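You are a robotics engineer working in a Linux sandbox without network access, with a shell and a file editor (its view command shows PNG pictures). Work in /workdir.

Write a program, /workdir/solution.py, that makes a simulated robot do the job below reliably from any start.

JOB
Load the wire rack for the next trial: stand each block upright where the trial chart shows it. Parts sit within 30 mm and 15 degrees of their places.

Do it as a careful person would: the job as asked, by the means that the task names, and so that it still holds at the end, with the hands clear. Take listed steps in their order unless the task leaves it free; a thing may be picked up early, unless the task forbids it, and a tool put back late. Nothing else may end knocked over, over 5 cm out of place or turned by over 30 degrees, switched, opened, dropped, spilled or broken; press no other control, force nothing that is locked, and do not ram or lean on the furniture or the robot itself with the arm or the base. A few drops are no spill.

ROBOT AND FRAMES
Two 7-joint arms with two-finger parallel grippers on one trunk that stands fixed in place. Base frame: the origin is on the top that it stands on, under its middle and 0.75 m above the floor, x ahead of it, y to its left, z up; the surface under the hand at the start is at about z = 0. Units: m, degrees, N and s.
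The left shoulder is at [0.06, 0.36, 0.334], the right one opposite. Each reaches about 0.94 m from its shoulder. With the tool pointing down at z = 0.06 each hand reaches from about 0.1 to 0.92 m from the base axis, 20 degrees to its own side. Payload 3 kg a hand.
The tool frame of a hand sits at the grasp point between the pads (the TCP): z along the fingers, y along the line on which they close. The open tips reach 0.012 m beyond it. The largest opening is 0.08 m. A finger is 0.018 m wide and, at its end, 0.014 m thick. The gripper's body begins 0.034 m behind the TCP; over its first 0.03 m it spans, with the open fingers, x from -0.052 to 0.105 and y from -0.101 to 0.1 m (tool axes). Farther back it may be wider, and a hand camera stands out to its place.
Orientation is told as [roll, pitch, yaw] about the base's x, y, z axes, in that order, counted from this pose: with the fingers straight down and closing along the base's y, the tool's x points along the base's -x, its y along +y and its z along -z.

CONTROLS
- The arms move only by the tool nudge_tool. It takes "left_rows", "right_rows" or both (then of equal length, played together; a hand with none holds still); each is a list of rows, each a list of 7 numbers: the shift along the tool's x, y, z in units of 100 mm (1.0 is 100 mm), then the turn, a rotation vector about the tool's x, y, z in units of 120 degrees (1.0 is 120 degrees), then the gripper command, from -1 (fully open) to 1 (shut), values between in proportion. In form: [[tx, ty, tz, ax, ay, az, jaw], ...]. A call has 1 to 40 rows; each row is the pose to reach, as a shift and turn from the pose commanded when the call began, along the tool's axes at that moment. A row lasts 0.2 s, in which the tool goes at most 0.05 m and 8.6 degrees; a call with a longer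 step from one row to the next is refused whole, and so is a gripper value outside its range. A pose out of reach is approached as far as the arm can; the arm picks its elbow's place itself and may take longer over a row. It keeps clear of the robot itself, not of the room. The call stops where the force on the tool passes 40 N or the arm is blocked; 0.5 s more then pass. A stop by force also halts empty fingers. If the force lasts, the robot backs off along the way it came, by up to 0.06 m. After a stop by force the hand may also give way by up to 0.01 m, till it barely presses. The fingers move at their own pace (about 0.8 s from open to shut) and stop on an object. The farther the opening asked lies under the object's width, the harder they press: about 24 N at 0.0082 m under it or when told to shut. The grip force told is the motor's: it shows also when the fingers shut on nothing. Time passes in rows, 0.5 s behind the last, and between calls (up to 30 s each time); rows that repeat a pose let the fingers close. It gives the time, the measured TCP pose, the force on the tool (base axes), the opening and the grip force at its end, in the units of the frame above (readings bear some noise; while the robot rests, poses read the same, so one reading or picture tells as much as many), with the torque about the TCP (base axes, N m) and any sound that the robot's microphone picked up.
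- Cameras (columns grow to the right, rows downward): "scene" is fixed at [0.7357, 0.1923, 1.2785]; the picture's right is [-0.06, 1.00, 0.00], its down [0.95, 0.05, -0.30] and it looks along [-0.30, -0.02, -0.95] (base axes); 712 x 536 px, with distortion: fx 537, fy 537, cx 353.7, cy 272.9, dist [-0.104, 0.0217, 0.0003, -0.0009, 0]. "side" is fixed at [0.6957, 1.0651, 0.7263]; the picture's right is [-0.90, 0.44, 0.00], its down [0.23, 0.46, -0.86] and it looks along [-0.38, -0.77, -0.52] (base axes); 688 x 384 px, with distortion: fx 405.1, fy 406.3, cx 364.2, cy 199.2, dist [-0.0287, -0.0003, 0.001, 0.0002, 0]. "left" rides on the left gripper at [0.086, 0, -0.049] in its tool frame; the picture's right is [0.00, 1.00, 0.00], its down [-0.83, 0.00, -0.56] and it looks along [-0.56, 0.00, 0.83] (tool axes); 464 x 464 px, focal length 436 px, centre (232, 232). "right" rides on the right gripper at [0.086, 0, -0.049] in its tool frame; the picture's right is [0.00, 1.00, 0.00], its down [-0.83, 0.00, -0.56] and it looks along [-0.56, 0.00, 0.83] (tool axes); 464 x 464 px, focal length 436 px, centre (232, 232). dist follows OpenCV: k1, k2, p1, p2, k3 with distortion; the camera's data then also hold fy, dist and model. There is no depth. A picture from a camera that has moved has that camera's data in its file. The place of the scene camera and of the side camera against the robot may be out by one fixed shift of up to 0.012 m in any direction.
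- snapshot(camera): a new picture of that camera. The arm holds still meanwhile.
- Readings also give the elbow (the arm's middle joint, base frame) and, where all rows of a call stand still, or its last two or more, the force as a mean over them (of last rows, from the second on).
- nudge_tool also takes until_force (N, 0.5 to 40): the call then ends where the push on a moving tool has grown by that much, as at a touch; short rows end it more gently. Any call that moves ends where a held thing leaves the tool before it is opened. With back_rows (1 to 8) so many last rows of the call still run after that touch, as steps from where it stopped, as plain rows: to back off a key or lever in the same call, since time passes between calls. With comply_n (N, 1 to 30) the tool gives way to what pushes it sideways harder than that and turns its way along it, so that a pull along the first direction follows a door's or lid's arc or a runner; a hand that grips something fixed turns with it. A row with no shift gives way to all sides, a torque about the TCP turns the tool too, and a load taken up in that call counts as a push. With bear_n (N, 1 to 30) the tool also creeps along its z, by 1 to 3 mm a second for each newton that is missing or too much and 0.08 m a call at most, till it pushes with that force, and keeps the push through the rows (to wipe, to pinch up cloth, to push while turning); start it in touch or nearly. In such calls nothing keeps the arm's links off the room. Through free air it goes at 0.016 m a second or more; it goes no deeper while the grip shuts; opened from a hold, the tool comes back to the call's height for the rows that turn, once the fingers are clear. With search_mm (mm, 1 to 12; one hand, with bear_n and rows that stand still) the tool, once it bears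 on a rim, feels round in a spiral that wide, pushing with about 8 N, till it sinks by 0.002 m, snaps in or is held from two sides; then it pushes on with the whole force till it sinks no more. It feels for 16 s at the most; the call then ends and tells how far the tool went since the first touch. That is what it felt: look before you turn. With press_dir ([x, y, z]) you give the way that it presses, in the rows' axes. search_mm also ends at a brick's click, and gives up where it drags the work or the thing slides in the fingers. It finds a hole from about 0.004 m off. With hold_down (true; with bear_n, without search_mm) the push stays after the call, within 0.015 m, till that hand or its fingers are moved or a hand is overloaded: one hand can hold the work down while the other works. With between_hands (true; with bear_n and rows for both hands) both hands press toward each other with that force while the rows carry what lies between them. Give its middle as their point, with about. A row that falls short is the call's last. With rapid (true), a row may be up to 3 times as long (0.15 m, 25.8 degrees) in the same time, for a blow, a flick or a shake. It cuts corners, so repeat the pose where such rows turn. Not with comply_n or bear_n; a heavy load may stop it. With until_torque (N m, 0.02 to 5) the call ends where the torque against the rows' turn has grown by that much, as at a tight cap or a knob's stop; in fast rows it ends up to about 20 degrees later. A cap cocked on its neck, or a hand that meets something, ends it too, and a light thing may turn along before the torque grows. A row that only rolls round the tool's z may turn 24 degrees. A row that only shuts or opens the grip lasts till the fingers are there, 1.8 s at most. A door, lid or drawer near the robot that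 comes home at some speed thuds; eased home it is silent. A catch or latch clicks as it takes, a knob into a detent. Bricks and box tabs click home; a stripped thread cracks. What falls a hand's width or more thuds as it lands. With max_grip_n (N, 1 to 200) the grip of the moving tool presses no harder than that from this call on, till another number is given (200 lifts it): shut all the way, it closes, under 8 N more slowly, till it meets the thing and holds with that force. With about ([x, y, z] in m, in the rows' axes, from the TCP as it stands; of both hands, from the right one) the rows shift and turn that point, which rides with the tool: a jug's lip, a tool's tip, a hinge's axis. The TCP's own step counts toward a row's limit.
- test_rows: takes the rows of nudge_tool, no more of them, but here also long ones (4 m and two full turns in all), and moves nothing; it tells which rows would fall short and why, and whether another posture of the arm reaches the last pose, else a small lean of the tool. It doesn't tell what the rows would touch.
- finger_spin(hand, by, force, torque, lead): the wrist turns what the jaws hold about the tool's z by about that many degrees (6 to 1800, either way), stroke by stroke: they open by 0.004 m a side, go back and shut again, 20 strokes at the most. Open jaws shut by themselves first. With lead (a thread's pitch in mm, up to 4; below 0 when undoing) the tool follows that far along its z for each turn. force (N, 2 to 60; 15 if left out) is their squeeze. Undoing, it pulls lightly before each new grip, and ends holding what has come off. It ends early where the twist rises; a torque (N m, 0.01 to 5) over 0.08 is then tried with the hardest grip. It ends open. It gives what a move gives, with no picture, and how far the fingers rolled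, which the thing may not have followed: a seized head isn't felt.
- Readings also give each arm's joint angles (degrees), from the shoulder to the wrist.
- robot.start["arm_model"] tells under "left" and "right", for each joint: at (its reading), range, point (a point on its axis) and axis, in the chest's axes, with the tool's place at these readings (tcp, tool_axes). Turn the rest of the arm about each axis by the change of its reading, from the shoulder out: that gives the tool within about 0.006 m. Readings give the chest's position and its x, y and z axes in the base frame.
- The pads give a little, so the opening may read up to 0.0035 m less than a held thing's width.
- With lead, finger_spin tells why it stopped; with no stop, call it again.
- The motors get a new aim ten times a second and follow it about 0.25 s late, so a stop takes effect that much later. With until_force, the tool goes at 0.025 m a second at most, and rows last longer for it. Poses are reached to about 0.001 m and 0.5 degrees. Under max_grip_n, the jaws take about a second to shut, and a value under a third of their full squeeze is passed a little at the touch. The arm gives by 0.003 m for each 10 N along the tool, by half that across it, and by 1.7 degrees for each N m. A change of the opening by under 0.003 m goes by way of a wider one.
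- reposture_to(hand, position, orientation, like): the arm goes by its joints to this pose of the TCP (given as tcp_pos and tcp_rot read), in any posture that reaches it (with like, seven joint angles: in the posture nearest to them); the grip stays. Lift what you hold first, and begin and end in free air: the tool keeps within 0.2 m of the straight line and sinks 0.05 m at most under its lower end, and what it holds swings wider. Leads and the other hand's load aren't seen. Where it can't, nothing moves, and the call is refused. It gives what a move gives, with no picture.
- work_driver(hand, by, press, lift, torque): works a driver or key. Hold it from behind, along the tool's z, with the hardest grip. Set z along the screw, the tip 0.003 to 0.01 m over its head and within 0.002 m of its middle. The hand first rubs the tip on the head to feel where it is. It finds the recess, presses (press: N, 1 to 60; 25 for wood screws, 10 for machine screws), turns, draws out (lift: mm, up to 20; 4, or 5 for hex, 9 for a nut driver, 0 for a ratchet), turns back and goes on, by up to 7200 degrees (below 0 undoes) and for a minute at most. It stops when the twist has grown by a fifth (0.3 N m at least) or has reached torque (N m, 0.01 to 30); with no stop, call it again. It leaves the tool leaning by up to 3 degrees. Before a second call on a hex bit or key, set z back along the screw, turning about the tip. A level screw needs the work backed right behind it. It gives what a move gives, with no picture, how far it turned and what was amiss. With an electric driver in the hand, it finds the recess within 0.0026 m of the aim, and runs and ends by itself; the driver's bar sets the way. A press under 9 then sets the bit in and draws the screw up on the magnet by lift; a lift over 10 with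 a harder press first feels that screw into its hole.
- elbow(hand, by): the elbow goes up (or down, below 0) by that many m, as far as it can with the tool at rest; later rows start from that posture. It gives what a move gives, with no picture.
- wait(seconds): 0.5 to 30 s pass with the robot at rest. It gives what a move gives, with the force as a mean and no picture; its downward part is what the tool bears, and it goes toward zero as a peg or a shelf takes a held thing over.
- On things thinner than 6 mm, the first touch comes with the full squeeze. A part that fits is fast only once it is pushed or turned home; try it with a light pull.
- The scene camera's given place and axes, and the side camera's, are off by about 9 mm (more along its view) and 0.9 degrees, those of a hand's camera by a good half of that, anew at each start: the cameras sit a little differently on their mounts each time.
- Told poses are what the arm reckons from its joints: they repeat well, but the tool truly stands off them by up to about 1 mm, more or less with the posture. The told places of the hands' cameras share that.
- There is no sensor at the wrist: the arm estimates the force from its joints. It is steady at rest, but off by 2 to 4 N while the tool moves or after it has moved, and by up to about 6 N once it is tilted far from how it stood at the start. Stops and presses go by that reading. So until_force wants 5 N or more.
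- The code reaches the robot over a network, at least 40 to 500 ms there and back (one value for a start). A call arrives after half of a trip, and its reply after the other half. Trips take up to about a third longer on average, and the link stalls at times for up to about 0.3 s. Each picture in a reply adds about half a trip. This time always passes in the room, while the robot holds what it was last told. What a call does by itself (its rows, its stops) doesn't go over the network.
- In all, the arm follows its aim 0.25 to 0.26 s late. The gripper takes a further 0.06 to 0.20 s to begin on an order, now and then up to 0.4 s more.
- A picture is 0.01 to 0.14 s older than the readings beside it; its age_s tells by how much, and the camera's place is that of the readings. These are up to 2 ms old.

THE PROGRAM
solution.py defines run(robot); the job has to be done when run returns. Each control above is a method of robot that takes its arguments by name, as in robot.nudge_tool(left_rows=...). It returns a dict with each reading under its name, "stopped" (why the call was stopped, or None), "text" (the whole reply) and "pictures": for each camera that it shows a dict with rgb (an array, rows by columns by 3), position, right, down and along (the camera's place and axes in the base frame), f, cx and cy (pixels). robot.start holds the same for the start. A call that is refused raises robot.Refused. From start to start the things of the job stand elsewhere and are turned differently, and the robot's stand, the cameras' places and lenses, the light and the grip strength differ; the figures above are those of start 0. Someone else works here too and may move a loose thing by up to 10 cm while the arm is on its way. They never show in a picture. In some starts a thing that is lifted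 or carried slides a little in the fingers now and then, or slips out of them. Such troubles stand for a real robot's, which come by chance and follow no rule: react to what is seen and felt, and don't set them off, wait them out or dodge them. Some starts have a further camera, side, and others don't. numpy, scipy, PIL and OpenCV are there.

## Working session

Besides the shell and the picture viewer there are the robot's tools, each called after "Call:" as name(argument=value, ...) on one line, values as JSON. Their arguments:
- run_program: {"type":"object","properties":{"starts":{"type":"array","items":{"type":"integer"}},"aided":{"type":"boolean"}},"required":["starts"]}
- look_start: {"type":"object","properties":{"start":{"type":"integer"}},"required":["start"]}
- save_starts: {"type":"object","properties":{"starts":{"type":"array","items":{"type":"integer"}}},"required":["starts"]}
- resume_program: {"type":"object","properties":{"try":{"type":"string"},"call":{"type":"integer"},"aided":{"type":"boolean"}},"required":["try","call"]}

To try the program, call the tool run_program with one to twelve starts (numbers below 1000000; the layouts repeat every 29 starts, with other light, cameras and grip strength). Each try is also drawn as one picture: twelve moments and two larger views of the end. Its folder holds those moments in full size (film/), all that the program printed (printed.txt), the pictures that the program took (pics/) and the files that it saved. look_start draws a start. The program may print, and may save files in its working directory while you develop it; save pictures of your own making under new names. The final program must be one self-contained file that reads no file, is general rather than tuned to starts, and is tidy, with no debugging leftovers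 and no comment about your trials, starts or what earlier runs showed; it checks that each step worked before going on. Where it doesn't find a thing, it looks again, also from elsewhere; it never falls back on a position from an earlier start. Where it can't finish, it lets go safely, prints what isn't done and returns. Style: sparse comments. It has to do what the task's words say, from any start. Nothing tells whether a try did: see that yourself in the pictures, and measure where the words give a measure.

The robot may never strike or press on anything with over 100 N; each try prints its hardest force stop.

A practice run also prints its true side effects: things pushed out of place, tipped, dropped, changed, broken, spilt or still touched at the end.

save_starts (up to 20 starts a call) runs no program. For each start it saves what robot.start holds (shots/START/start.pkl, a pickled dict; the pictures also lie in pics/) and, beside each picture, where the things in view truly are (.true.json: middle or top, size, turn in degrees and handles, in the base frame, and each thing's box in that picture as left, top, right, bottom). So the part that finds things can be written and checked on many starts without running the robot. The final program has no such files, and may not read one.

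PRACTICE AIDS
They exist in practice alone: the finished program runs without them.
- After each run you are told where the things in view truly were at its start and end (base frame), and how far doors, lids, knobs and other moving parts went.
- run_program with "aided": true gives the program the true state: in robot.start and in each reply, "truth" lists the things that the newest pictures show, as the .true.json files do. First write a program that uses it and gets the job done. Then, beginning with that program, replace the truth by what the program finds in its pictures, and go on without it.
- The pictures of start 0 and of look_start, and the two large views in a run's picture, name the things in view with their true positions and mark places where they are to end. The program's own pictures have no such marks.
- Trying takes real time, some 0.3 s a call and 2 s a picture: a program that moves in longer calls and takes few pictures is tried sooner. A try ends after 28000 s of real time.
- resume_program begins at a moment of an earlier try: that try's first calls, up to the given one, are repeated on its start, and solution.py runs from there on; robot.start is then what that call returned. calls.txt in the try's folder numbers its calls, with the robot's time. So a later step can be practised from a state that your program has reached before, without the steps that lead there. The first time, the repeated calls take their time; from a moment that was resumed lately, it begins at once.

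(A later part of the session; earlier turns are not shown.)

```bash
cd /workdir; cat src/d_rack.py src/d_read.py
```

```text
# ---------------------------------------------------------------- the rack and the chart

# Measures of the rack in its own frame: x to the back, y to the robot's left, z up the posts.
RACK_MIDDLE, RACK_LEAN = 0.24, 3.9
FLOORS = (0.177, -0.029, -0.234)
FRONT, BACK, POST, RAIL, WALL = -0.063, 0.064, 0.25, 0.229, 0.063
SLOT_DEPTH, SLOT_PITCH = -0.003, 0.1
# Measures of the chart from the middle of its tiles: x to its right, y up the card, z out of it.
CHART_MIDDLE, CHART_LEAN = 0.1105, 30
TILES = np.array([(0.062 * (column - 1.5), 0.0847 * (1 - row), 0) for row in range(3) for column in range(4)])
TILE_HALF = np.array([0.0185, 0.0215, 0])


class Rack(Box):
    # ends, radius and weight of the rods that show best; the two posts come first
    RODS = ([((-0.0604, s * POST, -0.235), (-0.0604, s * POST, 0.24), 0.004, 1.5) for s in (-1, 1)]
            + [((FRONT, -POST, z - 0.003), (FRONT, POST, z - 0.003), 0.0015, 1) for z in FLOORS]
            + [((BACK, -0.2, z + WALL), (BACK, 0.2, z + WALL), 0.0025, 0.7) for z in FLOORS])

    def __init__(self, x, y, yaw):
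        super().__init__((x, y, RACK_MIDDLE), turn("yz", (RACK_LEAN, yaw)), (BACK, POST, RACK_MIDDLE))
        self.place = np.array([x, y, yaw])
        self.shelves = [Box(self.world((0, 0, z)), self.axes) for z in FLOORS]

    def boxes(self):
        parts = [self.part((-0.065, s * (POST - 0.004), -0.244), (-0.056, s * (POST + 0.004), 0.244)) for s in (-1, 1)]
        for shelf in self.shelves:
            parts += [shelf.part((FRONT - 0.002, -POST, -0.005), (FRONT + 0.002, POST, 0)),
                      shelf.part((FRONT, -RAIL, -0.003), (BACK, RAIL, 0)),
                      shelf.part((BACK - 0.007, -RAIL, 0), (BACK + 0.003, RAIL, WALL + 0.003))]
            parts += [shelf.part((FRONT, s * (RAIL - 0.003), WALL - 0.004), (BACK, s * POST, WALL + 0.004)) for s in (-1, 1)]
        return parts

    def furniture(self):
        """The monitors behind and beside the rack, with room to spare."""
        floor = Box((*self.centre[:2], 0), turn("z", self.place[2]))
        return [floor.part((0.185, -0.26, 0.1), (0.4, 0.38, 0.54)), floor.part((0.14, -0.08, 0), (0.4, 0.2, 0.1)),
                floor.part((-0.55, 0.66, 0), (0.15, 0.95, 0.58))]


class Chart(Box):
    RODS = ([(tile + TILE_HALF * (s, -1, 0), tile + TILE_HALF * (s, 1, 0), 0, 0.3) for tile in TILES for s in (-1, 1)]
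            + [((-0.14, y, 0), (0.14, y, 0), 0.0015, 1) for y in TILES[::4, 1] - 0.0235]
            + [((x, -0.11, 0), (x, 0.085, 0), 0.0015, 1) for x in (-0.1445, 0.1445)])

    def __init__(self, x, y, yaw):
        super().__init__((x, y, CHART_MIDDLE), turn("xz", (90 - CHART_LEAN, yaw)))
        self.place = np.array([x, y, yaw])

    def boxes(self):
        floor = Box((*self.centre[:2], 0), turn("z", self.place[2]))
        return [self.part((-0.222, -0.125, -0.05), (0.168, 0.165, 0.004)), floor.part((-0.222, 0, 0), (0.168, 0.13, 0.13))]


class RodFinder:
    """Scores the places of a thing by how well its straight parts lie along the edges of some pictures."""

    def __init__(self, kind, views, blur, known=()):
        self.kind, self.views, self.known = kind, views, known
        self.layers = Outliner(views, blur, known).layers
        self.ends = np.array([rod[:2] for rod in kind.RODS])
        self.radii, self.weights = np.array([rod[2:] for rod in kind.RODS]).T

    def score(self, ends, radii, marks=12):
        """The summed fit of each rod, and the amount of it in view."""
        run = ends[..., 1:, :] - ends[..., :1, :]
        points = ends[..., :1, :] + np.linspace(0.03, 0.97, marks)[:, None] * run
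        total, shown = 0, 0
        for view, grain, depth_map in self.layers:
            pixels, depth = view.project(points)
            normal = unit(view.project(points + 0.002 * run)[0] - pixels)[..., ::-1] * (1, -1)
            across = normal * (radii[..., None] * view.focal[0] / np.maximum(depth, 0.05))[..., None]
            g = (view.sample(grain, pixels + across) + view.sample(grain, pixels - across)) / 2
            seen = view.open_at(pixels, depth, depth_map)
            nx, ny = normal[..., 0], normal[..., 1]
            total = total + (seen * (g[..., 0] * (nx * nx - ny * ny) + g[..., 1] * 2 * nx * ny)).mean(-1)
            shown = shown + seen.mean(-1)
        return total, shown

    def fit(self, places):
        total, shown = self.score(np.array([self.kind(*place).world(self.ends) for place in places]), self.radii)
        return total @ self.weights / (shown @ self.weights + 1)

    def settle(self, place, steps):
        for step in steps:
            places = place + grid_points((-1, -1, -1), (2, 2, 2), 1) * (step, step, 250 * step)
            scores = self.fit(places)
            place = places[scores.argmax()]
        return place, scores.max()

    def best(self, places, steps=(0.004, 0.004, 0.002)):
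        """The thing at the best of some rough places, and its score."""
        place, _ = max((self.settle(place, steps) for place in places), key=lambda found: found[1])
        fine = RodFinder(self.kind, self.views, 0.7, self.known)
        place, score = fine.settle(place, (0.002, 0.001, 0.001, 0.0005, 0.0005))
        return self.kind(*place), score


def find_rack(views):
    """Looks for two posts at the right distance, then fits the whole rack. Returns it with its score."""
    finder = RodFinder(Rack, views, 1.8)
    spots = grid_points((0.34, -0.6), (0.66, 0.95), 0.005)
    post = Rack(0, 0, 0).world(finder.ends[0]) + (0.0604, POST, 0)
    total, shown = finder.score(post + np.pad(spots, ((0, 0), (0, 1)))[:, None], finder.radii[:1], 10)
    merit, posts = total / (shown + 0.5), []
    for _ in range(60):
        posts.append(spots[merit.argmax()])
        merit[norm(spots - posts[-1]) < 0.012] = -1
    places = np.array([(*(post + turn("z", yaw)[:2, :2] @ (0.0604, side * POST)), yaw)
                       for post in posts for side in (-1, 1) for yaw in range(-16, 17, 2)])
    return finder.best(places[np.argsort(-finder.fit(places))[:8]])


def find_chart(views):
    """Looks for three rows of dark or coloured tiles on a pale card. Returns the chart with its score."""
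    step, shape = 0.005, (180, 400)
    spots = np.indices(shape).reshape(2, -1).T * step + (0.1, -1)
    heights = Chart(0, 0, 0).world(TILES[::4])[:, 2]
    total, count = np.zeros((2, 3, len(spots)))
    for view in views:
        darkest = cv2.erode(view.log.min(-1), np.ones((5, 5)))
        dye = np.clip(np.percentile(darkest, 75) - darkest - 0.4, 0, 0.8)
        for row, z in enumerate(heights):
            pixels, depth = view.project(np.column_stack([spots, np.full(len(spots), z)]))
            seen = view.open_at(pixels, depth)
            total[row] += seen * dye[view.index(pixels)]
            count[row] += seen
    dyed = (total / (count + 0.3)).reshape(3, *shape)
    yaws, scores = np.arange(-180, 180, 3), []
    for yaw in yaws:
        cells = Chart(0, 0, yaw).world(TILES[:, None] + [(0, 0, 0), (-0.031, 0, 0), (0.031, 0, 0)])[..., :2] / step
        on, left, right = ([np.roll(dyed[i // 4], -cell, (0, 1)) for i, cell in enumerate(part)]
                           for part in cells.round().astype(int).swapaxes(0, 1))
        scores.append(np.clip(on - np.maximum(left, right), -0.1, 0.4).sum(0).ravel())
    merit, turns, places = np.max(scores, 0), yaws[np.argmax(scores, 0)], []
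    for _ in range(8):
        places.append(np.r_[spots[merit.argmax()], turns[merit.argmax()]])
        merit[norm(spots - places[-1][:2]) < 0.03] = -9
    return RodFinder(Chart, views, 1.8).best(places, (0.005, 0.004, 0.003, 0.002))


# ---------------------------------------------------------------- reading colours and numbers

SHARP_ENOUGH = 0.9
NUMBER_LIKE = 0.55


class Panel:
    """A flat field with a mark on it, and the sharpest picture of it so far (a pixel to the millimetre)."""

    def __init__(self, width, height):
        x, y = np.meshgrid(np.arange(-width, width, 0.0005), np.arange(height, -height, -0.0005))
        self.points = np.dstack([x, y, 0 * x])
        self.sharpness, self.image = 0, None

    def sharpness_from(self, frame, eyes, focal, others):
        """Pixels to the millimetre that a camera would get."""
        seen = frame.local(eyes)
        free = in_sight(eyes[..., None, :], frame.world(self.points[::12, ::12].reshape(-1, 3)), others).all(-1)
        return free * np.maximum(focal * seen[..., 2] / dot(seen, seen) / 1000, 0)

    def study(self, frame, view, others):
        sharpness = self.sharpness_from(frame, view.pose()[0], view.focal[0], others)
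        if sharpness > self.sharpness:
            pixels, depth = view.project(frame.world(self.points))
            if view.open_at(pixels, depth).all():
                self.sharpness, self.image = sharpness, cv2.pyrDown(view.sample(view.rgb, pixels))


def side_frames(block):
    """A frame on each long side of a block, the first on its -x side."""
    return [Box(side.world((-side.half[0], 0, 0)), side.axes @ turn("xz", (90, -90)))
            for side in (block.turned("z", 90 * k) for k in range(4))]


def tint(panels):
    """The colour of a surface, with little weight on its lightness and gloss."""
    rgb = np.median([np.percentile(p.image.reshape(-1, 3), 35, axis=0) for p in panels if p.sharpness], 0)
    return np.r_[(rgb - rgb.mean()) / (rgb.mean() + 15), 0.25 * np.log(rgb.max() + 15)]


def strokes(ink, sign):
    """The direction and strength of the dark (sign 1) or light (-1) lines in a picture."""
    ink = sign * cv2.GaussianBlur(ink.astype(np.float32), (0, 0), 0.9)
    xx, yy, xy = (cv2.Sobel(ink, cv2.CV_32F, *d) for d in ((2, 0), (0, 2), (1, 1)))
    lopsided = np.hypot(xx - yy, 2 * xy) + 1e-9
    field = np.dstack([xx - yy, 2 * xy, lopsided]) * np.clip((xx + yy) / lopsided, 0, 1)[..., None]
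    return cv2.GaussianBlur(field, (0, 0), 1.5)


class Label:
    """What a tile of the chart asks for: a colour and, unless it bears a word, a number."""
    SIZE = (24, 40)

    def __init__(self, tile):
        self.tint = tint([tile])
        ink = norm(tile.image - np.median(tile.image, (0, 1)))
        _, parts, stats, middles = cv2.connectedComponentsWithStats((ink > np.percentile(ink, 95) / 2).astype(np.uint8))
        inner = (stats[:, 4] >= 4) & (norm(middles - np.array(ink.shape[::-1]) / 2) < 12.5)
        glyph = (inner[parts] & (parts > 0)).astype(np.uint8)
        x, y, w, h = cv2.boundingRect(glyph)
        glyph = cv2.GaussianBlur(np.pad(glyph[y:y + h, x:x + w], 24).astype(np.float32), (0, 0), 1.6)
        self.shapes = []
        for wide, tall in itertools.product((0.7, 0.9), (0.85, 1, 1.2, 1.4)) if w < 1.3 * h else ():
            sized = cv2.resize(glyph, None, fx=wide, fy=tall)
            self.shapes.append(strokes(cv2.getRectSubPix(sized, self.SIZE, np.array(sized.shape[::-1]) / 2), -1))

    def match(self, side, flipped=False):
        """How much like the number the mark on a block's side is, and that mark's strokes."""
        if not self.shapes or side.sharpness < 0.5:
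            return (0 if self.shapes else NUMBER_LIKE), None
        image = np.rot90(side.image, 2 * flipped).astype(np.uint8)
        ink = ((image + 25.0) / (cv2.medianBlur(image, 7) + 25.0)).mean(-1)
        found = []
        for field, shape in itertools.product((strokes(ink, 1), strokes(ink, -1)), self.shapes):
            _, score, _, (x, y) = cv2.minMaxLoc(cv2.matchTemplate(field, shape, cv2.TM_CCOEFF_NORMED))
            found.append((score, field[y:y + self.SIZE[1], x:x + self.SIZE[0]]))
        return max(found, key=lambda f: f[0])

    def likeness(self, sides, flipped=False):
        return np.array([self.match(side, flipped)[0] for side in sides])

    def mismatch(self, block):
        colour = self.tint - tint(block.sides)
        return colour @ colour - max(self.likeness(block.sides, flipped).max() for flipped in {False, not block.upright()})

    def adopt(self, block):
        """Notes which end of its block is the top and which sides bear the number, and learns the handwriting."""
        flipped = not block.upright() and self.likeness(block.sides, True).max() > self.likeness(block.sides).max()
        if flipped:
            block.put(block.turned("x", 180))
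            block.sides = [block.sides[-k] for k in range(4)]
        score, shape = max((self.match(side, flipped) for side in block.sides), key=lambda f: f[0])
        if score > NUMBER_LIKE:
            self.shapes = [shape]
            seen = self.likeness(block.sides, flipped) > NUMBER_LIKE
            blank = ~seen & [side.sharpness >= SHARP_ENOUGH for side in block.sides]
            block.numbered = ~blank if blank.sum() == 1 else seen
```

```bash
cd /workdir; cat src/e_plan.py src/f_body.py
```

```text
# ---------------------------------------------------------------- planning moves

FREE_EASE = 1.5
ON_TRACK = 0.06


class Room:
    """What an arm has to keep clear of: boxes, and a grid of the distances to them and to the other arm."""
    LOW, STEP, SHAPE, FAR = np.array([-0.4, -1.0, -0.025]), 0.0125, (112, 168, 84), 0.13

    def __init__(self, boxes, balls=(), base=None):
        self.boxes = list(boxes) + (base.boxes if base else [span((-2, -2, -1), (2, 2, 0))])
        self.ticks = [low + self.STEP * np.arange(n) for low, n in zip(self.LOW, self.SHAPE)]
        self.grid = np.array(base.grid if base else np.broadcast_to(np.minimum(self.ticks[2], self.FAR), self.SHAPE),
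                             np.float32)
        for box, radius in [(b, 0) for b in boxes] + [(Box(c, half=(0, 0, 0)), r) for c, r in balls]:
            reach = abs(box.axes) @ box.half + radius + self.FAR
            cells = tuple(slice(*np.searchsorted(t, (c - r, c + r))) for t, c, r in zip(self.ticks, box.centre, reach))
            x, y, z = np.ix_(*((t[k] - c).astype(np.float32) for t, k, c in zip(self.ticks, cells, box.centre)))
            square = sum(np.maximum(abs(a * x + b * y + c * z) - h, 0) ** 2
                         for (a, b, c), h in zip(box.axes.T.tolist(), box.half.tolist()))
            np.minimum(self.grid[cells], np.sqrt(square) - radius, out=self.grid[cells])

    def distance(self, points):
        cells = ((points - self.LOW) / self.STEP).reshape(-1, 3).T
        return map_coordinates(self.grid, cells, order=1, mode="nearest").reshape(points.shape[:-1])


class Mover:
    """An arm in a room, with or without a load (a box in the tool's frame)."""

    def __init__(self, arm, room, load=None):
        self.arm, self.room, self.load = arm, room, load
        self.hand = arm.hand_balls
        if load is not None:
            centres = load.world(CORNERS * (0.011, 0.011, 0.033))
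            self.hand = np.vstack([self.hand, np.column_stack([np.vstack([centres, load.centre]), [0.027] * 8 + [0.038]])])

    def ease(self, q, with_hand=True):
        """How much room each posture has, in units of the least that is needed."""
        origins, axes = self.arm.frames(q)
        links = self.arm.balls(origins, axes)
        hand = origins[..., 7, None, :] + self.hand[:, :3] @ inverse(axes[..., 7, :, :])
        spare = (self.room.distance(links[..., 3:, :]) - BALL_RADII[3:]).min(-1)
        if with_hand:
            spare = np.minimum(spare, (self.room.distance(hand) - self.hand[:, 3]).min(-1))
        near, far = links[..., :SHOULDER_BALLS, :], np.concatenate([links[..., WRIST_BALLS:, :], hand], -2)
        apart = np.sqrt(abs(dot(near, near)[..., None] + dot(far, far)[..., None, :] - 2 * near @ inverse(far)))
        own = (apart - BALL_RADII[:SHOULDER_BALLS, None] - np.r_[BALL_RADII[WRIST_BALLS:], self.hand[:, 3]]).min((-1, -2))
        return np.minimum(np.minimum(spare / 0.011, own / 0.015), self.arm.slack(q) / np.radians(6))

    def ease_along(self, q, P, R):
        """The least ease of the links on tool paths whose gaps round the hand are known, and the last postures."""
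        track, jumps = self.arm.follow(q, P, R)
        return np.where(jumps.any(1), 0, self.ease(track, False).min(1)), track[:, -1]


def strain(ease):
    return 4 / np.maximum(ease, 0.1) ** 2


class Goal:
    """Tool paths that lead from free air to where the work is, and the postures from which they succeed."""

    def __init__(self, mover, P, R, costs=None, most=700):
        """P and R run from the work outward."""
        self.mover, self.P, self.R = mover, P, R
        self.costs = np.zeros(len(P)) if costs is None else costs
        shared = P.shape[1] > 1
        first = mover.arm.postures(P[0, 0], R[0, 0]) if shared and len(P) else None
        found = [first if shared else mover.arm.postures(p[0], r[0], 24) for p, r in zip(P, R)]
        q = np.vstack(found + [np.zeros((0, 7))])
        which = np.repeat(np.arange(len(P)), [len(f) for f in found])
        keep = RANDOM.permutation(np.flatnonzero(mover.ease(q, False) >= 1))[:most]
        q, which = q[keep], which[keep]
        ease, q = mover.ease_along(q, P[which], R[which])
        ease = np.where(mover.ease(q) >= FREE_EASE + 0.1, ease, 0)
        good = ease >= 1.05
        self.q, self.which = q[good], which[good]
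        self.onward, self.tree = None, None
        self.effort = self.price(self.q, self.which, ease[good])

    def price(self, q, which, ease):
        low_elbow = 3 * np.maximum(0.5 - self.mover.arm.elbow_height(q), 0)
        return strain(ease) + self.costs[which] + low_elbow + self.way_on(q)

    def way_on(self, q):
        if self.onward is None:
            return 0
        return (1.5 * norm(q[:, None] - self.onward.q) + self.onward.effort).min(1)

    def lead_to(self, goal):
        """Prefers the postures that are close to those of the next goal."""
        self.onward = goal
        self.effort = self.effort + self.way_on(self.q)

    def __bool__(self):
        return len(self.q) > 0


def ways_out(p, R, up, sheltered, count):
    """Random tool paths away from a grip pose: upward, or first backward from under a shelf."""
    side = unit(R[:, 1] - (R[:, 1] @ up) * up)
    back = np.cross(up, side)
    lean = np.degrees(np.arctan2(-R[:, 2] @ back, -R[:, 2] @ up))
    if lean < -10:
        side, back, lean = -side, -back, -lean
    # back, aside, up, share of the lean taken back, swing
    low, high = np.array([[(0.06, 0, 0.016, 0, 0), (0.10, -0.07, 0.02, 0, -15), (0.11, -0.14, 0.03, 0.1, -35)],
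                          [(0.07, 0, 0.03, 0.35, 0), (0.15, 0.07, 0.08, 0.9, 15), (0.19, 0.14, 0.17, 1.1, 35)]]
                         if sheltered else
                         [[(0, 0, 0.045, 0, 0), (-0.01, -0.01, 0.085, 0, -8), (-0.03, -0.05, 0.13, 0, -25)],
                          [(0.004, 0, 0.05, 0.15, 0), (0.04, 0.01, 0.12, 0.7, 8), (0.1, 0.05, 0.19, 1.1, 25)]])
    shares = np.clip(RANDOM.random((count, 1, 5)) + RANDOM.normal(0, 0.15, (count, 3, 5)), 0, 1)
    keys = np.concatenate([np.tile([[0] * 5, [0, 0, 0.014, 0, 0]], (count, 1, 1)), low + shares * (high - low)], 1)
    knots, steps = [0, 1, 6, 11, 16], np.arange(17)
    keys = np.array([np.interp(steps, knots, row) for row in np.eye(5)]).T @ keys
    swing, untilt = np.radians(keys[..., 4:]), np.radians(keys[..., 3:4] * lean)
    return p + keys[..., :3] @ np.array([back, side, up]), from_rotvec(swing * up) @ from_rotvec(untilt * side) @ R


def hand_room(mover, P, R, block, opening):
    """For paths from a block outward, the room round the hand, empty and loaded, in units of what is needed."""
    needed = np.interp(np.arange(P.shape[1]), [0, 3, 12], [0.004, 0.005, 0.014])
    boxes = [b for b in mover.room.boxes if b.distance(block.centre) < 0.45]
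    hand = mover.arm.hand(opening)
    gaps = swept_gaps(hand, P, R, boxes)
    brushes = swept_gaps(hand, P, R, [block], 0.01).min(1) < min(0.004, opening / 2 - block.half[0] - 0.001)
    if P.shape[1] > 1:
        neighbours = [b for b in boxes if isinstance(b, (Block, KeepOut)) and gap_between(b, block) < 0.012]
        others = [b for b in boxes if b not in neighbours]
        gaps[:, 1:] = np.minimum(gaps[:, 1:], swept_gaps([mover.load], P[:, 1:], R[:, 1:], others))
        for neighbour in neighbours:
            beside = swept_gaps([mover.load], P, R, [neighbour])
            brushes |= beside.min(1) < np.minimum(beside[:, 0] - 0.001, 0.005)
    return np.where(brushes, 0, (gaps / needed).min(1))


def station(mover, p, R, block, opening, sheltered, in_view=False, count=40):
    """The ways to and from a grip pose on a resting block."""
    if hand_room(mover, p[None, None], R[None, None], block, opening)[0] < 1:
        return None
    if not (mover.ease(mover.arm.postures(p, R), False) > 1.05).any():
        return None
    P, Rs = ways_out(p, R, block.level.axes[:, 2], sheltered, 5 * count)
    eye = P[:, -1] + Rs[:, -1] @ CAMERA_AT
    off = angle_between(block.centre - eye, Rs[:, -1] @ CAMERA_AXES[:, 2])
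    outer = P[:, -1, None] + mover.hand[:, :3] @ inverse(Rs[:, -1])
    free = (mover.room.distance(outer) - mover.hand[:, 3]).min(1) > 0.018
    keep = np.flatnonzero(free & (off < (15 if in_view else 180)))[:count]
    if not len(keep):
        return None
    P, Rs, off = P[keep], Rs[keep], off[keep]
    room = hand_room(mover, P, Rs, block, opening)
    good = room >= 1
    costs = strain(room) / 2 + 2 * norm(P[:, -1] - p) + 0.3 * (off > 18)
    return Goal(mover, P[good], Rs[good], costs[good], 18 * count) or None


class Node:
    """A posture in a tree of moves. Its track leads from its parent to it; `aim` is a node of the other tree."""

    def __init__(self, q, parent=None, track=None, cost=0.0, swivel=False, aim=None, which=None):
        self.q, self.parent, self.track, self.cost, self.swivel, self.aim = q, parent, track, cost, swivel, aim
        self.which = parent.which if parent else which
        self.tries = 0

    def root(self):
        return self.parent.root() if self.parent else self


def reach_out(mover, parents, targets, aims):
    """Leads the tool the way of straight joint moves toward some postures, as far as it can go."""
    arm, starts = mover.arm, np.array([n.q for n in parents])
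    P, R = arm.tool(starts[:, None] + np.linspace(0, 1, 9)[:, None] * (targets - starts)[:, None])
    turns = norm(to_rotvec(inverse(R[:, :-1]) @ R[:, 1:])).max(1)
    counts = np.ceil(np.max([norm(np.diff(P, axis=1)).max(1) * 8 / 0.04, turns * 8 / 0.125,
                             abs(targets - starts).max(1) / 0.13], 0) + 1e-6).astype(int)
    tracks = np.repeat(starts[:, None], counts.max() + 1, 1)
    prices, done, live = np.zeros(tracks.shape[:2]), np.zeros(len(starts), int), np.arange(len(starts))
    at, at_first = P[:, 0], mover.ease(starts)
    for t in range(1, counts.max() + 1):
        p, R = arm.tool(starts[live] + (t / counts[live])[:, None] * (targets - starts)[live])
        before = tracks[live, t - 1]
        q = arm.step(arm.step(before, p, R), p, R)
        ease = mover.ease(q)
        tilt = 0 if mover.load is None else 1 - R[:, 2] @ mover.load.axes[:, 2]
        low = 8 * np.maximum(0.24 - p[:, 2], 0)
        prices[live, t] = (norm(q - before) + 3 * norm(p - at[live])) * (0.6 + strain(ease) + tilt + low)
        fine = (ease >= np.minimum(FREE_EASE, at_first[live] + 0.1 * (t - 2))) & (abs(q - before).max(1) < 0.22)
        live = live[fine]
        at[live], tracks[live, t], done[live] = p[fine], q[fine], t
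        live = live[counts[live] > t]
        if not len(live):
            break
    whole = done == counts
    return [Node(track[n], parent, track[:n + 1], parent.cost + 0.3 + price[:n + 1].sum(), aim=aim if ok else None)
            for parent, track, price, n, ok, aim in zip(parents, tracks, prices, done - 2 * ~whole, whole, aims)
            if ok or n > 2]


def swivel(mover, parents):
    """Swings the elbow up and down with the tool at rest. Returns the nodes along each swing."""
    arm = mover.arm
    parents = [n for n in parents for _ in (1, -1)]
    way, track = np.tile([1, -1], len(parents) // 2), [np.array([n.q for n in parents])]
    p, R = arm.tool(track[0])
    start = height = arm.elbow_height(track[0])
    live, swings = np.ones(len(parents), bool), [[] for _ in parents]
    while live.any() and len(track) < 32:
        q = track[-1]
        rise = (arm.elbow_height(q[:, None] + 1e-3 * np.eye(7)) - height[:, None]) / 1e-3
        q = arm.step(q + 0.08 * unit(arm.step(q, p, R, unit(rise) * way[:, None]) - arm.step(q, p, R)), p, R)
        height, before = arm.elbow_height(q), height
        ease, slope = mover.ease(q), (height - before) * way / 0.08
        live &= (ease >= FREE_EASE) & (slope > 0.012)
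        track.append(q)
        for i in np.flatnonzero(live & (abs(height - start) > 0.006)):
            cost = parents[i].cost + 0.7 + 0.05 * len(track) + 0.02 / slope[i]
            swings[i].append(Node(q[i], parents[i], np.array([track[0][i], q[i]]), cost, True, parents[i].aim))
    return swings


def draw_by(costs, spread):
    """An index along the last axis, the cheaper the likelier."""
    return (RANDOM.gumbel(size=costs.shape) - costs / spread).argmax(-1)


def detours(arm, starts, aims, spread):
    """Random postures on the way to some aims, many of them with the hand raised."""
    count = len(starts)
    q = starts + RANDOM.uniform(0, 0.7, (count, 1)) * (aims - starts)
    q += RANDOM.normal(0, 1, (count, 7)) * RANDOM.uniform(0.1, spread, (count, 1))
    lift = np.outer(RANDOM.random(count) < 0.6, 0.04 * UP)
    for _ in range(3):
        p, R = arm.tool(q)
        q = arm.step(q, p + lift, R)
    return np.clip(q, arm.low + (0.25, 0.25, 0.25, 0.12, 0.25, 0.2, 0.25), arm.high - 0.25)


def leads_in(mover, goal, q, node, least):
    """Whether the moves from a node into a goal keep their room when they begin at the posture q."""
    while node.parent:
        if node.swivel:
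            q = node.parent.q
        else:
            planned = node.track[None, -2::-1]
            track, jumps = mover.arm.follow(q[None], *mover.arm.tool(planned))
            if jumps.any() or (mover.ease(track) < np.minimum(mover.ease(planned) - 0.3, least + 0.2)).any():
                return False
            q = track[0, -1]
        node = node.parent
    return mover.ease_along(q[None], goal.P[[node.which], ::-1], goal.R[[node.which], ::-1])[0][0] >= least


def route(mover, q, goal, laps=30, width=64):
    """Grows trees of moves from a posture and from a goal till they meet.

    Returns a node at that posture whose parents lead into the goal, or None."""
    arm = mover.arm
    goal.tree = goal.tree or [Node(q, cost=c, which=k) for q, c, k in zip(goal.q, goal.effort, goal.which)]
    start, best, best_cost, spare_laps = Node(q), None, np.inf, 3
    (p, R), (P, Rs) = arm.tool(q), arm.tool(np.array([n.q for n in goal.tree]))
    here = np.flatnonzero((norm(P - p) < 0.005) & (abs(Rs - R).max((1, 2)) < 0.03))
    start.aim = min((goal.tree[i] for i in here), key=lambda n: norm(n.q - q), default=None)
    ahead = [start]
    for lap in range(laps):
        forward = lap % 2 == 0
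        mine, theirs = (ahead, goal.tree) if forward else (goal.tree, ahead)
        (own, own_costs), (other, other_costs) = (
            (np.array([n.q for n in tree]), np.array([n.cost + 0.4 * n.tries for n in tree])) for tree in (mine, theirs))
        to_go = 2.5 * np.sqrt(abs(dot(own, own)[:, None] + dot(other, other) - 2 * own @ other.T)) + other_costs
        picks = draw_by(np.tile(own_costs + to_go.min(1), (width, 1)), 0.6 + 0.03 * lap)
        aims = draw_by(to_go[picks], 0.5 + 0.02 * lap)
        stray = RANDOM.random(width) < 0.5
        targets = np.where(stray[:, None], detours(arm, own[picks], other[aims], 0.45 + 0.02 * lap), other[aims])
        new = reach_out(mover, [mine[i] for i in picks], targets, [None if s else theirs[i] for s, i in zip(stray, aims)])
        for i in set(picks):
            mine[i].tries += 1
        met = [n for n in new + [start] * (lap == 0) if n.aim]
        closest = sorted(met, key=lambda n: n.cost + n.aim.cost + norm(n.q - n.aim.q))[:10]
        swings = swivel(mover, [n for n in closest + [mine[i] for i in set(picks[:4])] if not n.swivel] or [mine[0]])
        met += [n for swing in swings for n in swing if n.aim]
        mine += new + [n for swing in swings for n in swing[3::5]]
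        pairs = [(n, n.aim) if forward else (n.aim, n) for n in met if abs(n.q - n.aim.q).max() < ON_TRACK]
        ends = [n for n in met if forward and not n.aim.parent]
        if ends:
            which, there = np.array([n.aim.which for n in ends]), np.array([n.q for n in ends])
            ease = mover.ease_along(there, goal.P[which, ::-1], goal.R[which, ::-1])[0]
            efforts = goal.price(there, which, ease)
            pairs += [(n, Node(n.q, cost=c, which=k)) for n, c, k, e in zip(ends, efforts, which, ease) if e >= 1.05]
        pairs = sorted((pair for pair in pairs if pair[0].root() is start), key=lambda pair: pair[0].cost + pair[1].cost)
        for node, chain in pairs[:6]:
            if node.cost + chain.cost < best_cost and leads_in(mover, goal, node.q, chain, 1):
                best, best_cost = (node, chain), node.cost + chain.cost
        spare_laps -= best is not None
        if spare_laps < 0 or best and start.aim:
            break
    if best is None:
        return None
    node, chain = best
    goal.tree.append(chain)
    while node.parent:
        chain = Node(node.parent.q, chain, node.track[::-1], chain.cost + node.cost - node.parent.cost, node.swivel)
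        goal.tree.append(chain)
        node = node.parent
    return chain


# ---------------------------------------------------------------- driving the robot

class Halted(Exception):
    """A move or a step of the work ended before it was done."""


class Body:
    def __init__(self, robot):
        self.robot, self.state = robot, robot.start
        self.arms = {name: Arm(name, robot.start) for name in SIDES}
        self.mounts = {name: np.zeros(6) for name in SIDES}
        self.jaw = dict.fromkeys(SIDES, -1.0)

    def other(self, arm):
        return self.arms[SIDES[arm.name == "left"]]

    def posture(self, arm):
        return arm.posture(self.state[arm.name + "_joint angles"])

    def pose(self, arm):
        return np.array(self.state[arm.name + "_tcp_pos"]), turn("xyz", self.state[arm.name + "_tcp_rot"]) @ TOOL_DOWN

    def gap(self, arm):
        return self.state[arm.name + "_finger_gap"]

    def balls(self, arm, hand=True):
        p, R = self.pose(arm)
        balls = list(zip(arm.balls(*arm.frames(self.posture(arm))), BALL_RADII))
        return balls + list(zip(p + arm.hand_balls[:, :3] @ R.T, arm.hand_balls[:, 3])) * hand

    def command(self, control, **arguments):
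        try:
            self.state = getattr(self.robot, control)(**arguments)
        except self.robot.Refused as refusal:
            raise Halted(str(refusal)) from refusal

    def move(self, arm, P, R, pace=0.045, **options):
        """Takes the tool through some poses, by at most `pace` metres a row."""
        poses = [self.pose(arm)]
        for p1, R1 in zip(P, R):
            p0, R0 = poses[-1]
            twist = to_rotvec(R0.T @ R1)
            count = int(max(norm(p1 - p0) / pace, norm(twist) / min(0.14, 5 * pace))) + 1
            poses += [(p0 + t * (p1 - p0), R0 @ from_rotvec(t * twist)) for t in np.arange(1, count + 1) / count]
        for first in range(1, len(poses), 38):
            p0, R0 = self.pose(arm)
            rows = [[*((p - p0) @ R0 * 10).tolist(), *(np.degrees(to_rotvec(R0.T @ r)) / 120).tolist(), self.jaw[arm.name]]
                    for p, r in poses[first:first + 38]]
            self.command("nudge_tool", **{arm.name + "_rows": rows}, **options)
            if self.state["stopped"] or norm(self.pose(arm)[0] - poses[first:first + 38][-1][0]) > 0.006:
                raise Halted(self.state["stopped"] or "the arm fell short")

    def back_out(self, arm, P, R):
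        """Follows a path to its outer end, from wherever on it the tool is."""
        for _ in range(3):
            ahead = min(norm(P - self.pose(arm)[0]).argmin() + 1, len(P) - 1)
            with suppress(Halted):
                return self.move(arm, P[ahead:], R[ahead:], 0.02)

    def grip(self, arm, opening):
        jaw = float(1 - 2 * np.clip(opening / OPEN, 0, 1))
        if jaw != self.jaw[arm.name]:
            self.jaw[arm.name] = jaw
            self.command("nudge_tool", **{arm.name + "_rows": [[0, 0, 0, 0, 0, 0, jaw]] * 2})

    def holds(self, arm):
        return self.jaw[arm.name] == 1 and abs(self.gap(arm) - 2 * BLOCK_HALF[0]) < 0.011

    def swivel(self, arm, q):
        by = float(arm.elbow_height(q) - arm.elbow_height(self.posture(arm)))
        self.command("elbow", hand=arm.name, by=by + 0.004 * float(np.sign(by)))

    def view(self, arm):
        picture = self.robot.snapshot(camera=arm.name)["pictures"][arm.name]
        balls, boxes = [], []
        for a in self.arms.values():
            balls += self.balls(a, hand=False)
            boxes += [b.carried(*self.pose(a)) for b in a.hand(self.gap(a))] + a.column
        return View(arm.name, picture, self.mounts[arm.name], balls, boxes)

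    def travel(self, goal, node=None):
        """Brings the tool to the outer end of one of a goal's paths, and returns that path."""
        mover, arm, shortfalls = goal.mover, goal.mover.arm, 0
        for _ in range(24):
            if mover.load and not self.holds(arm):
                raise Halted("it has left the hand")
            q = self.posture(arm)
            if not node or not leads_in(mover, goal, q, node, 0.75):
                node = route(mover, q, goal) or route(mover, q, goal)
            if not node:
                break
            if not node.parent:
                return goal.P[node.which], goal.R[node.which]
            try:
                if node.swivel:
                    self.swivel(arm, node.parent.q)
                else:
                    self.move(arm, *arm.tool(node.track[-2::-1]))
                node = node.parent
            except Halted:
                node, goal.tree, shortfalls = None, None, shortfalls + 1
                if self.state["stopped"] or shortfalls > 2:
                    raise
        raise Halted("no way found")
```

```bash
cd /workdir; cat src/g_bench.py
```

```text
# ---------------------------------------------------------------- keeping track of the table

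# camera place, heading and angle from straight down, for the left arm; the right arm mirrors them
OVERVIEW = [((0.28, 0.22, 0.68), 80, 30), ((0.30, 0.13, 0.70), 0, 0), ((0.24, 0.2, 0.70), 0, 28),
            ((0.24, 0.42, 0.70), -20, 28), ((0.30, 0.35, 0.70), 0, 0), ((0.28, 0.55, 0.68), -90, 30),
            ((0.30, 0.56, 0.70), 0, 0)]
CLUTTER = span((-0.1, -1, 0), (1, 1, 0.115))
UNSEEN = [CLUTTER, span((0.43, -0.35, 0), (1, 0.9, 0.52)), span((0.35, -1, 0), (1, 0.1, 0.28)),
          span((-0.1, 0.66, 0), (0.7, 1.1, 0.57))]
BEHIND = span((-1, -2, 0), (-0.25, 2, 0.5))
TABLE_SPOTS = grid_points((0, -0.7), (0.7, 0.9), 0.007)
SHELF_SPOTS = grid_points((-0.06, -0.21), (0.045, 0.21), 0.005)
CLOSE_BY = grid_points((-0.024, -0.024), (0.025, 0.025), 0.003)
AROUND = grid_points((-0.11, -0.11), (0.11, 0.11), 0.005)
RACK_SHOWS, CHART_SHOWS = 0.38, 0.55


def camera_pose(eye, heading, angle):
    R = turn("yz", (34.1 - angle, heading)) @ TOOL_DOWN
    return np.array(eye) - R @ CAMERA_AT, R


def outlooks(target, headings, angles, distances):
    """Camera places round a point, and the tool's poses for them."""
    ways = [(target - distance * turn("yz", (-angle, heading)) @ -UP, heading, angle)
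            for heading in headings for angle in angles for distance in distances]
    return np.array([way[0] for way in ways]), [camera_pose(*way) for way in ways]


def seems_moved(old, new, views):
    """Whether two poses of a block look more than a few millimetres apart in any picture."""
    (a, depth), (b, _) = (map(np.array, zip(*(v.project(box.corners()) for v in views))) for box in (old, new))
    return (norm(a - b) * depth / views[0].focal[0]).mean(1).max() > 0.0045


class Bench:
    """What is known of the things on the table, and the looking that keeps it up to date."""

    def __init__(self, robot):
        self.body = Body(robot)
        self.arms = list(self.body.arms.values())
        self.blocks, self.labels, self.rack, self.chart = [], [], None, None
        self.busy = set(self.arms)
        self.furnish()

    def complete(self):
        return len(self.blocks) == len(TILES)

    def furnish(self, searching=False):
        """Sets up the obstacles that stand still. In a search, a block may be anywhere on the table."""
        boxes = self.rack.boxes() + self.rack.furniture() + self.chart.boxes() if self.rack else UNSEEN
        trunk = STAND + [b for arm in self.arms for b in arm.column[1:2] + arm.keep_out]
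        self.fixed = Room(boxes + trunk + [BEHIND] + [CLUTTER] * searching)

    def room(self, arm=None, without=None):
        balls = self.body.balls(self.body.other(arm)) if arm else ()
        return Room(self.besides(without), balls, self.fixed)

    def besides(self, block):
        return [b for b in self.blocks if b is not block]

    def screens(self, block=None):
        """What may stand between a camera and a block."""
        return self.besides(block) + self.rack.boxes() + self.chart.boxes()[1:]

    # -------- moving an empty hand

    def go_to(self, arm, poses, costs=None, alone=True):
        """Takes an empty hand to one of some poses in free air. Returns whether it got there."""
        P, R = (np.array(v)[:, None] for v in zip(*poses))
        goal = Goal(Mover(arm, self.room(None if alone else arm)), P, R, costs)
        if goal:
            if alone:
                self.park(self.body.other(arm))
                goal.mover = Mover(arm, self.room(arm))
            self.busy.add(arm)
            with suppress(Halted):
                self.body.travel(goal)
                return True
        return False

    def park(self, arm):
        poses = [((x, arm.side * 0.52, 0.66), turn("z", arm.side * a) @ TOOL_DOWN) for x in (0.26, 0.32) for a in (-30, 0, 30)]
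        if arm in self.busy and any(self.go_to(arm, poses, alone=False) for _ in range(2)):
            self.busy.discard(arm)

    def rise(self, arm):
        """Lifts a hand from wherever it starts to above all that may stand on the table."""
        p, R = self.body.pose(arm)
        inward = unit((arm.shoulder - p) * (1, 1, 0))
        mover = Mover(arm, Room([]))
        for slant in (0, 0.3, 0.6, 1):
            P = p + np.linspace(0, max(0.63 - p[2], 0), 12)[:, None] * (UP + slant * inward)
            if mover.ease_along(self.body.posture(arm)[None], P[None], np.tile(R, (1, 12, 1, 1)))[0] > 1.5:
                with suppress(Halted):
                    self.body.move(arm, P[-1:], [R])
                return

    # -------- taking pictures

    def look(self, target, poses, costs):
        """A list with a picture from one of some poses, or an empty one if no arm gets there."""
        usable = np.flatnonzero(np.isfinite(costs))
        for arm in sorted(self.arms, key=lambda a: norm(a.shoulder - target) - 0.25 * (a in self.busy)):
            if len(usable) and self.go_to(arm, [poses[i] for i in usable], costs[usable]):
                return [self.body.view(arm)]
        return []

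    def look_at(self, target, headings, angles, distances):
        eyes, poses = outlooks(target, headings, angles, distances)
        free = in_sight(eyes, target + 0.08 * unit(eyes - target), self.screens(), 0.01)
        return self.look(target, poses, np.where(free, 5 * norm(eyes - target), np.inf))

    def overview(self, stray):
        """Pictures of the whole table from above, the places varied by up to `stray` metres."""
        views = []
        for arm in self.arms:
            for eye, heading, angle in OVERVIEW:
                eye = np.multiply(eye, (1, arm.side, 1)) + RANDOM.uniform(-stray, stray, 3) * (1, 1, 0.3)
                poses = [camera_pose(eye, arm.side * heading + a, angle) for a in (0, -20, 20)]
                if self.go_to(arm, poses, np.array([0, 3, 3])):
                    views.append(self.body.view(arm))
        return views

    def shelf_views(self):
        return [view for y, z in ((0.11, 0.14), (0.11, -0.08), (-0.11, -0.08), (-0.11, 0.14)) for view in
                self.look_at(self.rack.world((FRONT, y, z)), range(-30, 31, 15), (55, 65, 75), (0.36, 0.42))]

    def views_round(self, spot):
        return [view for heading in (-60, 0, 60) for view in
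                self.look_at(spot, heading + np.array([-20, 0, 20]), (25, 40), (0.38, 0.45))]

    # -------- finding things

    def survey(self):
        """Finds the cameras' mounts, the rack, the chart and the blocks. Returns whether the chart could be read."""
        views = []
        for arm in self.arms:
            self.rise(arm)
        for stray in (0, 0.06, 0.1):
            views += self.overview(stray)
            calibrate(views, self.body.mounts)
            self.blocks = []
            self.accept(views, propose(Outliner(views, 2), TABLE, TABLE_SPOTS, *resting_poses(TABLE, 0), 20))
            refine(views, self.blocks, reaches=(5, 4, 3, 2, 2), mounts=self.body.mounts)
            (rack, rack_score), (chart, chart_score) = find_rack(views), find_chart(views)
            if rack_score > RACK_SHOWS and chart_score > CHART_SHOWS:
                self.rack, self.chart = rack, chart
                self.search(views)
                if self.read_chart(views):
                    self.identify(views)
                    return True
        return False

    def accept(self, views, likely):
        """Takes on those of some likely blocks whose outlines show."""
        rated, solid = [], STAND + [arm.column[0] for arm in self.arms]
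        for block in likely:
            found, shown = refine(views, [block], self.blocks)
            rated.append(found[0] * shown[0] / (shown[0] + 0.15))
        for i in np.argsort(rated)[::-1]:
            free = all(gap_between(likely[i], b) > -0.005 for b in self.blocks + solid)
            if rated[i] > 0.62 and free and not self.complete():
                self.blocks.append(likely[i])

    def search(self, views):
        """Looks for missing blocks, standing or lying, in some pictures and then in more that it adds to them."""
        for more in (list, self.shelf_views, lambda: self.overview(0.03), lambda: self.overview(0.1)):
            if not self.complete():
                self.furnish(searching=True)
                views += more()
                outliner = Outliner(views, lambda view: 1.3 / max(view.origin[2], 0.25), self.blocks)
                self.accept(views, [block for level in [TABLE] + self.rack.shelves for tilt in (0, 90)
                                    for block in propose(outliner, level, TABLE_SPOTS if level is TABLE else SHELF_SPOTS,
                                                         *resting_poses(level, tilt), 5)])
        self.furnish()

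    def refit(self, block, views):
        """A known block as new pictures show it, or None if it has left its place."""
        views = sorted((v for v in views if v.sees(block.world(CORNERS * block.half / 2), self.besides(block)).mean() > 0.3),
                       key=lambda v: norm(v.origin - block.centre))[:4]
        level, (*spot, height), screens = block.level, block.level.local(block.centre), self.screens(block)
        stayed = block.turned()
        found, shown = np.ravel(refine(views, [stayed], screens, (6, 4, 3, 2, 2), anchor=block))
        if shown < 0.4 or found > 0.72:
            return stayed
        outliner = Outliner(views, lambda view: 0.7 / norm(view.origin - block.centre), self.besides(block))
        turns = [from_rotvec(np.radians(a) * level.axes[:, 2]) @ block.axes for a in range(-18, 19, 6)]
        near = propose(outliner, level, spot + CLOSE_BY, height, turns, 1)
        far = [b for tilt in (0, 90) for b in propose(outliner, level, spot + AROUND, *resting_poses(level, tilt), 2)]
        best, least = (stayed if found > 0.38 else None), max(found + 0.15, 0.6)
        for rival in near + far:
            share, shown = np.ravel(refine(views, [rival], screens))
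            if share > least and shown > 0.6 and all(gap_between(rival, other) > -0.008 for other in screens):
                least = share + 0.05
                best = None if rival in far else rival if seems_moved(block, rival, views) else stayed
        return best

    def confirm(self, block, views):
        """Updates a block's pose, or forgets the block if it is not there. Returns whether it is."""
        seen = self.refit(block, views)
        if seen:
            block.put(seen)
        else:
            self.blocks.remove(block)
        return seen is not None

    def review(self, spots=()):
        """Looks at the rack and round some spots again, and searches for the blocks that have moved."""
        self.furnish(searching=not self.complete())
        views = [view for spot in spots for view in self.views_round(spot)] + self.shelf_views()
        rack, score = RodFinder(Rack, views, 1.8, self.blocks).best([self.rack.place])
        if score < RACK_SHOWS:
            views += self.overview(0)
            rack, score = max((rack, score), find_rack(views), key=lambda found: found[1])
        for block in self.blocks:
            block.level = dict(zip(self.rack.shelves, rack.shelves)).get(block.level, TABLE)
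        self.rack = rack
        for block in list(self.blocks):
            self.confirm(block, views)
        self.search(views)
        self.identify(views)

    # -------- telling the blocks apart

    def read_chart(self, views):
        tiles, headings = [Panel(0.016, 0.018) for _ in TILES], self.chart.place[2] + np.arange(45, 136, 15)
        for _ in range(3):
            new = self.look_at(self.chart.centre, headings, (30, 45, 60), (0.4, 0.46, 0.52))
            chart = RodFinder(Chart, new, 1.8).best([self.chart.place])[0] if new else self.chart
            for view in new or views:
                for tile, at in zip(tiles, chart.world(TILES + (0, 0.001, 0))):
                    tile.study(Box(at, chart.axes), view, self.blocks + [self.rack])
            if min(tile.sharpness for tile in tiles) > 0.5:
                self.labels = [Label(tile) for tile in tiles]
                return True
            headings = RANDOM.permutation(headings)[:4]
        return False

    def inspect(self, block, views):
        """Looks at a block from nearby till two of its sides have been seen sharply. Returns whether it was seen."""
        block.sides = [Panel(0.02, 0.03) for _ in range(4)]
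        screens, frames = self.screens(block), side_frames(block)
        eyes, poses = outlooks(block.centre, range(0, 360, 15), (35, 50, 62, 75), (0.2, 0.24))
        offered = np.array([side.sharpness_from(frame, eyes, views[0].focal[0], screens)
                            for side, frame in zip(block.sides, frames)]).T
        new = views
        for looks_left in (3, 2, 1, 0):
            for view in new:
                for side, frame in zip(block.sides, frames):
                    side.study(frame, view, screens)
            known = np.array([side.sharpness for side in block.sides])
            if np.sort(known)[2] >= SHARP_ENOUGH or not looks_left:
                break
            now, then = (np.sort(np.minimum(s, 1.2 * SHARP_ENOUGH))[..., 2:].sum(-1)
                         for s in (known, np.maximum(known, offered)))
            new = self.look(block.centre, poses, np.where(then > now + 0.2, 12 * (then.max() - then), np.inf))
            if not self.refit(block, new):
                return False
            views += new
        return known.any()

    def identify(self, views):
        """Gives each new block the free slot whose tile it matches."""
        new = sorted((b for b in self.blocks if b.slot is None), key=lambda b: b.centre[1])
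        free = sorted(set(range(len(TILES))) - {b.slot for b in self.blocks})
        for block in list(new):
            if not self.inspect(block, views):
                new.remove(block)
                self.blocks.remove(block)
        costs = np.reshape([self.labels[slot].mismatch(block) for block in new for slot in free], (len(new), len(free)))
        for i, j in zip(*linear_sum_assignment(costs)):
            new[i].slot = free[j]
            self.labels[free[j]].adopt(new[i])
```

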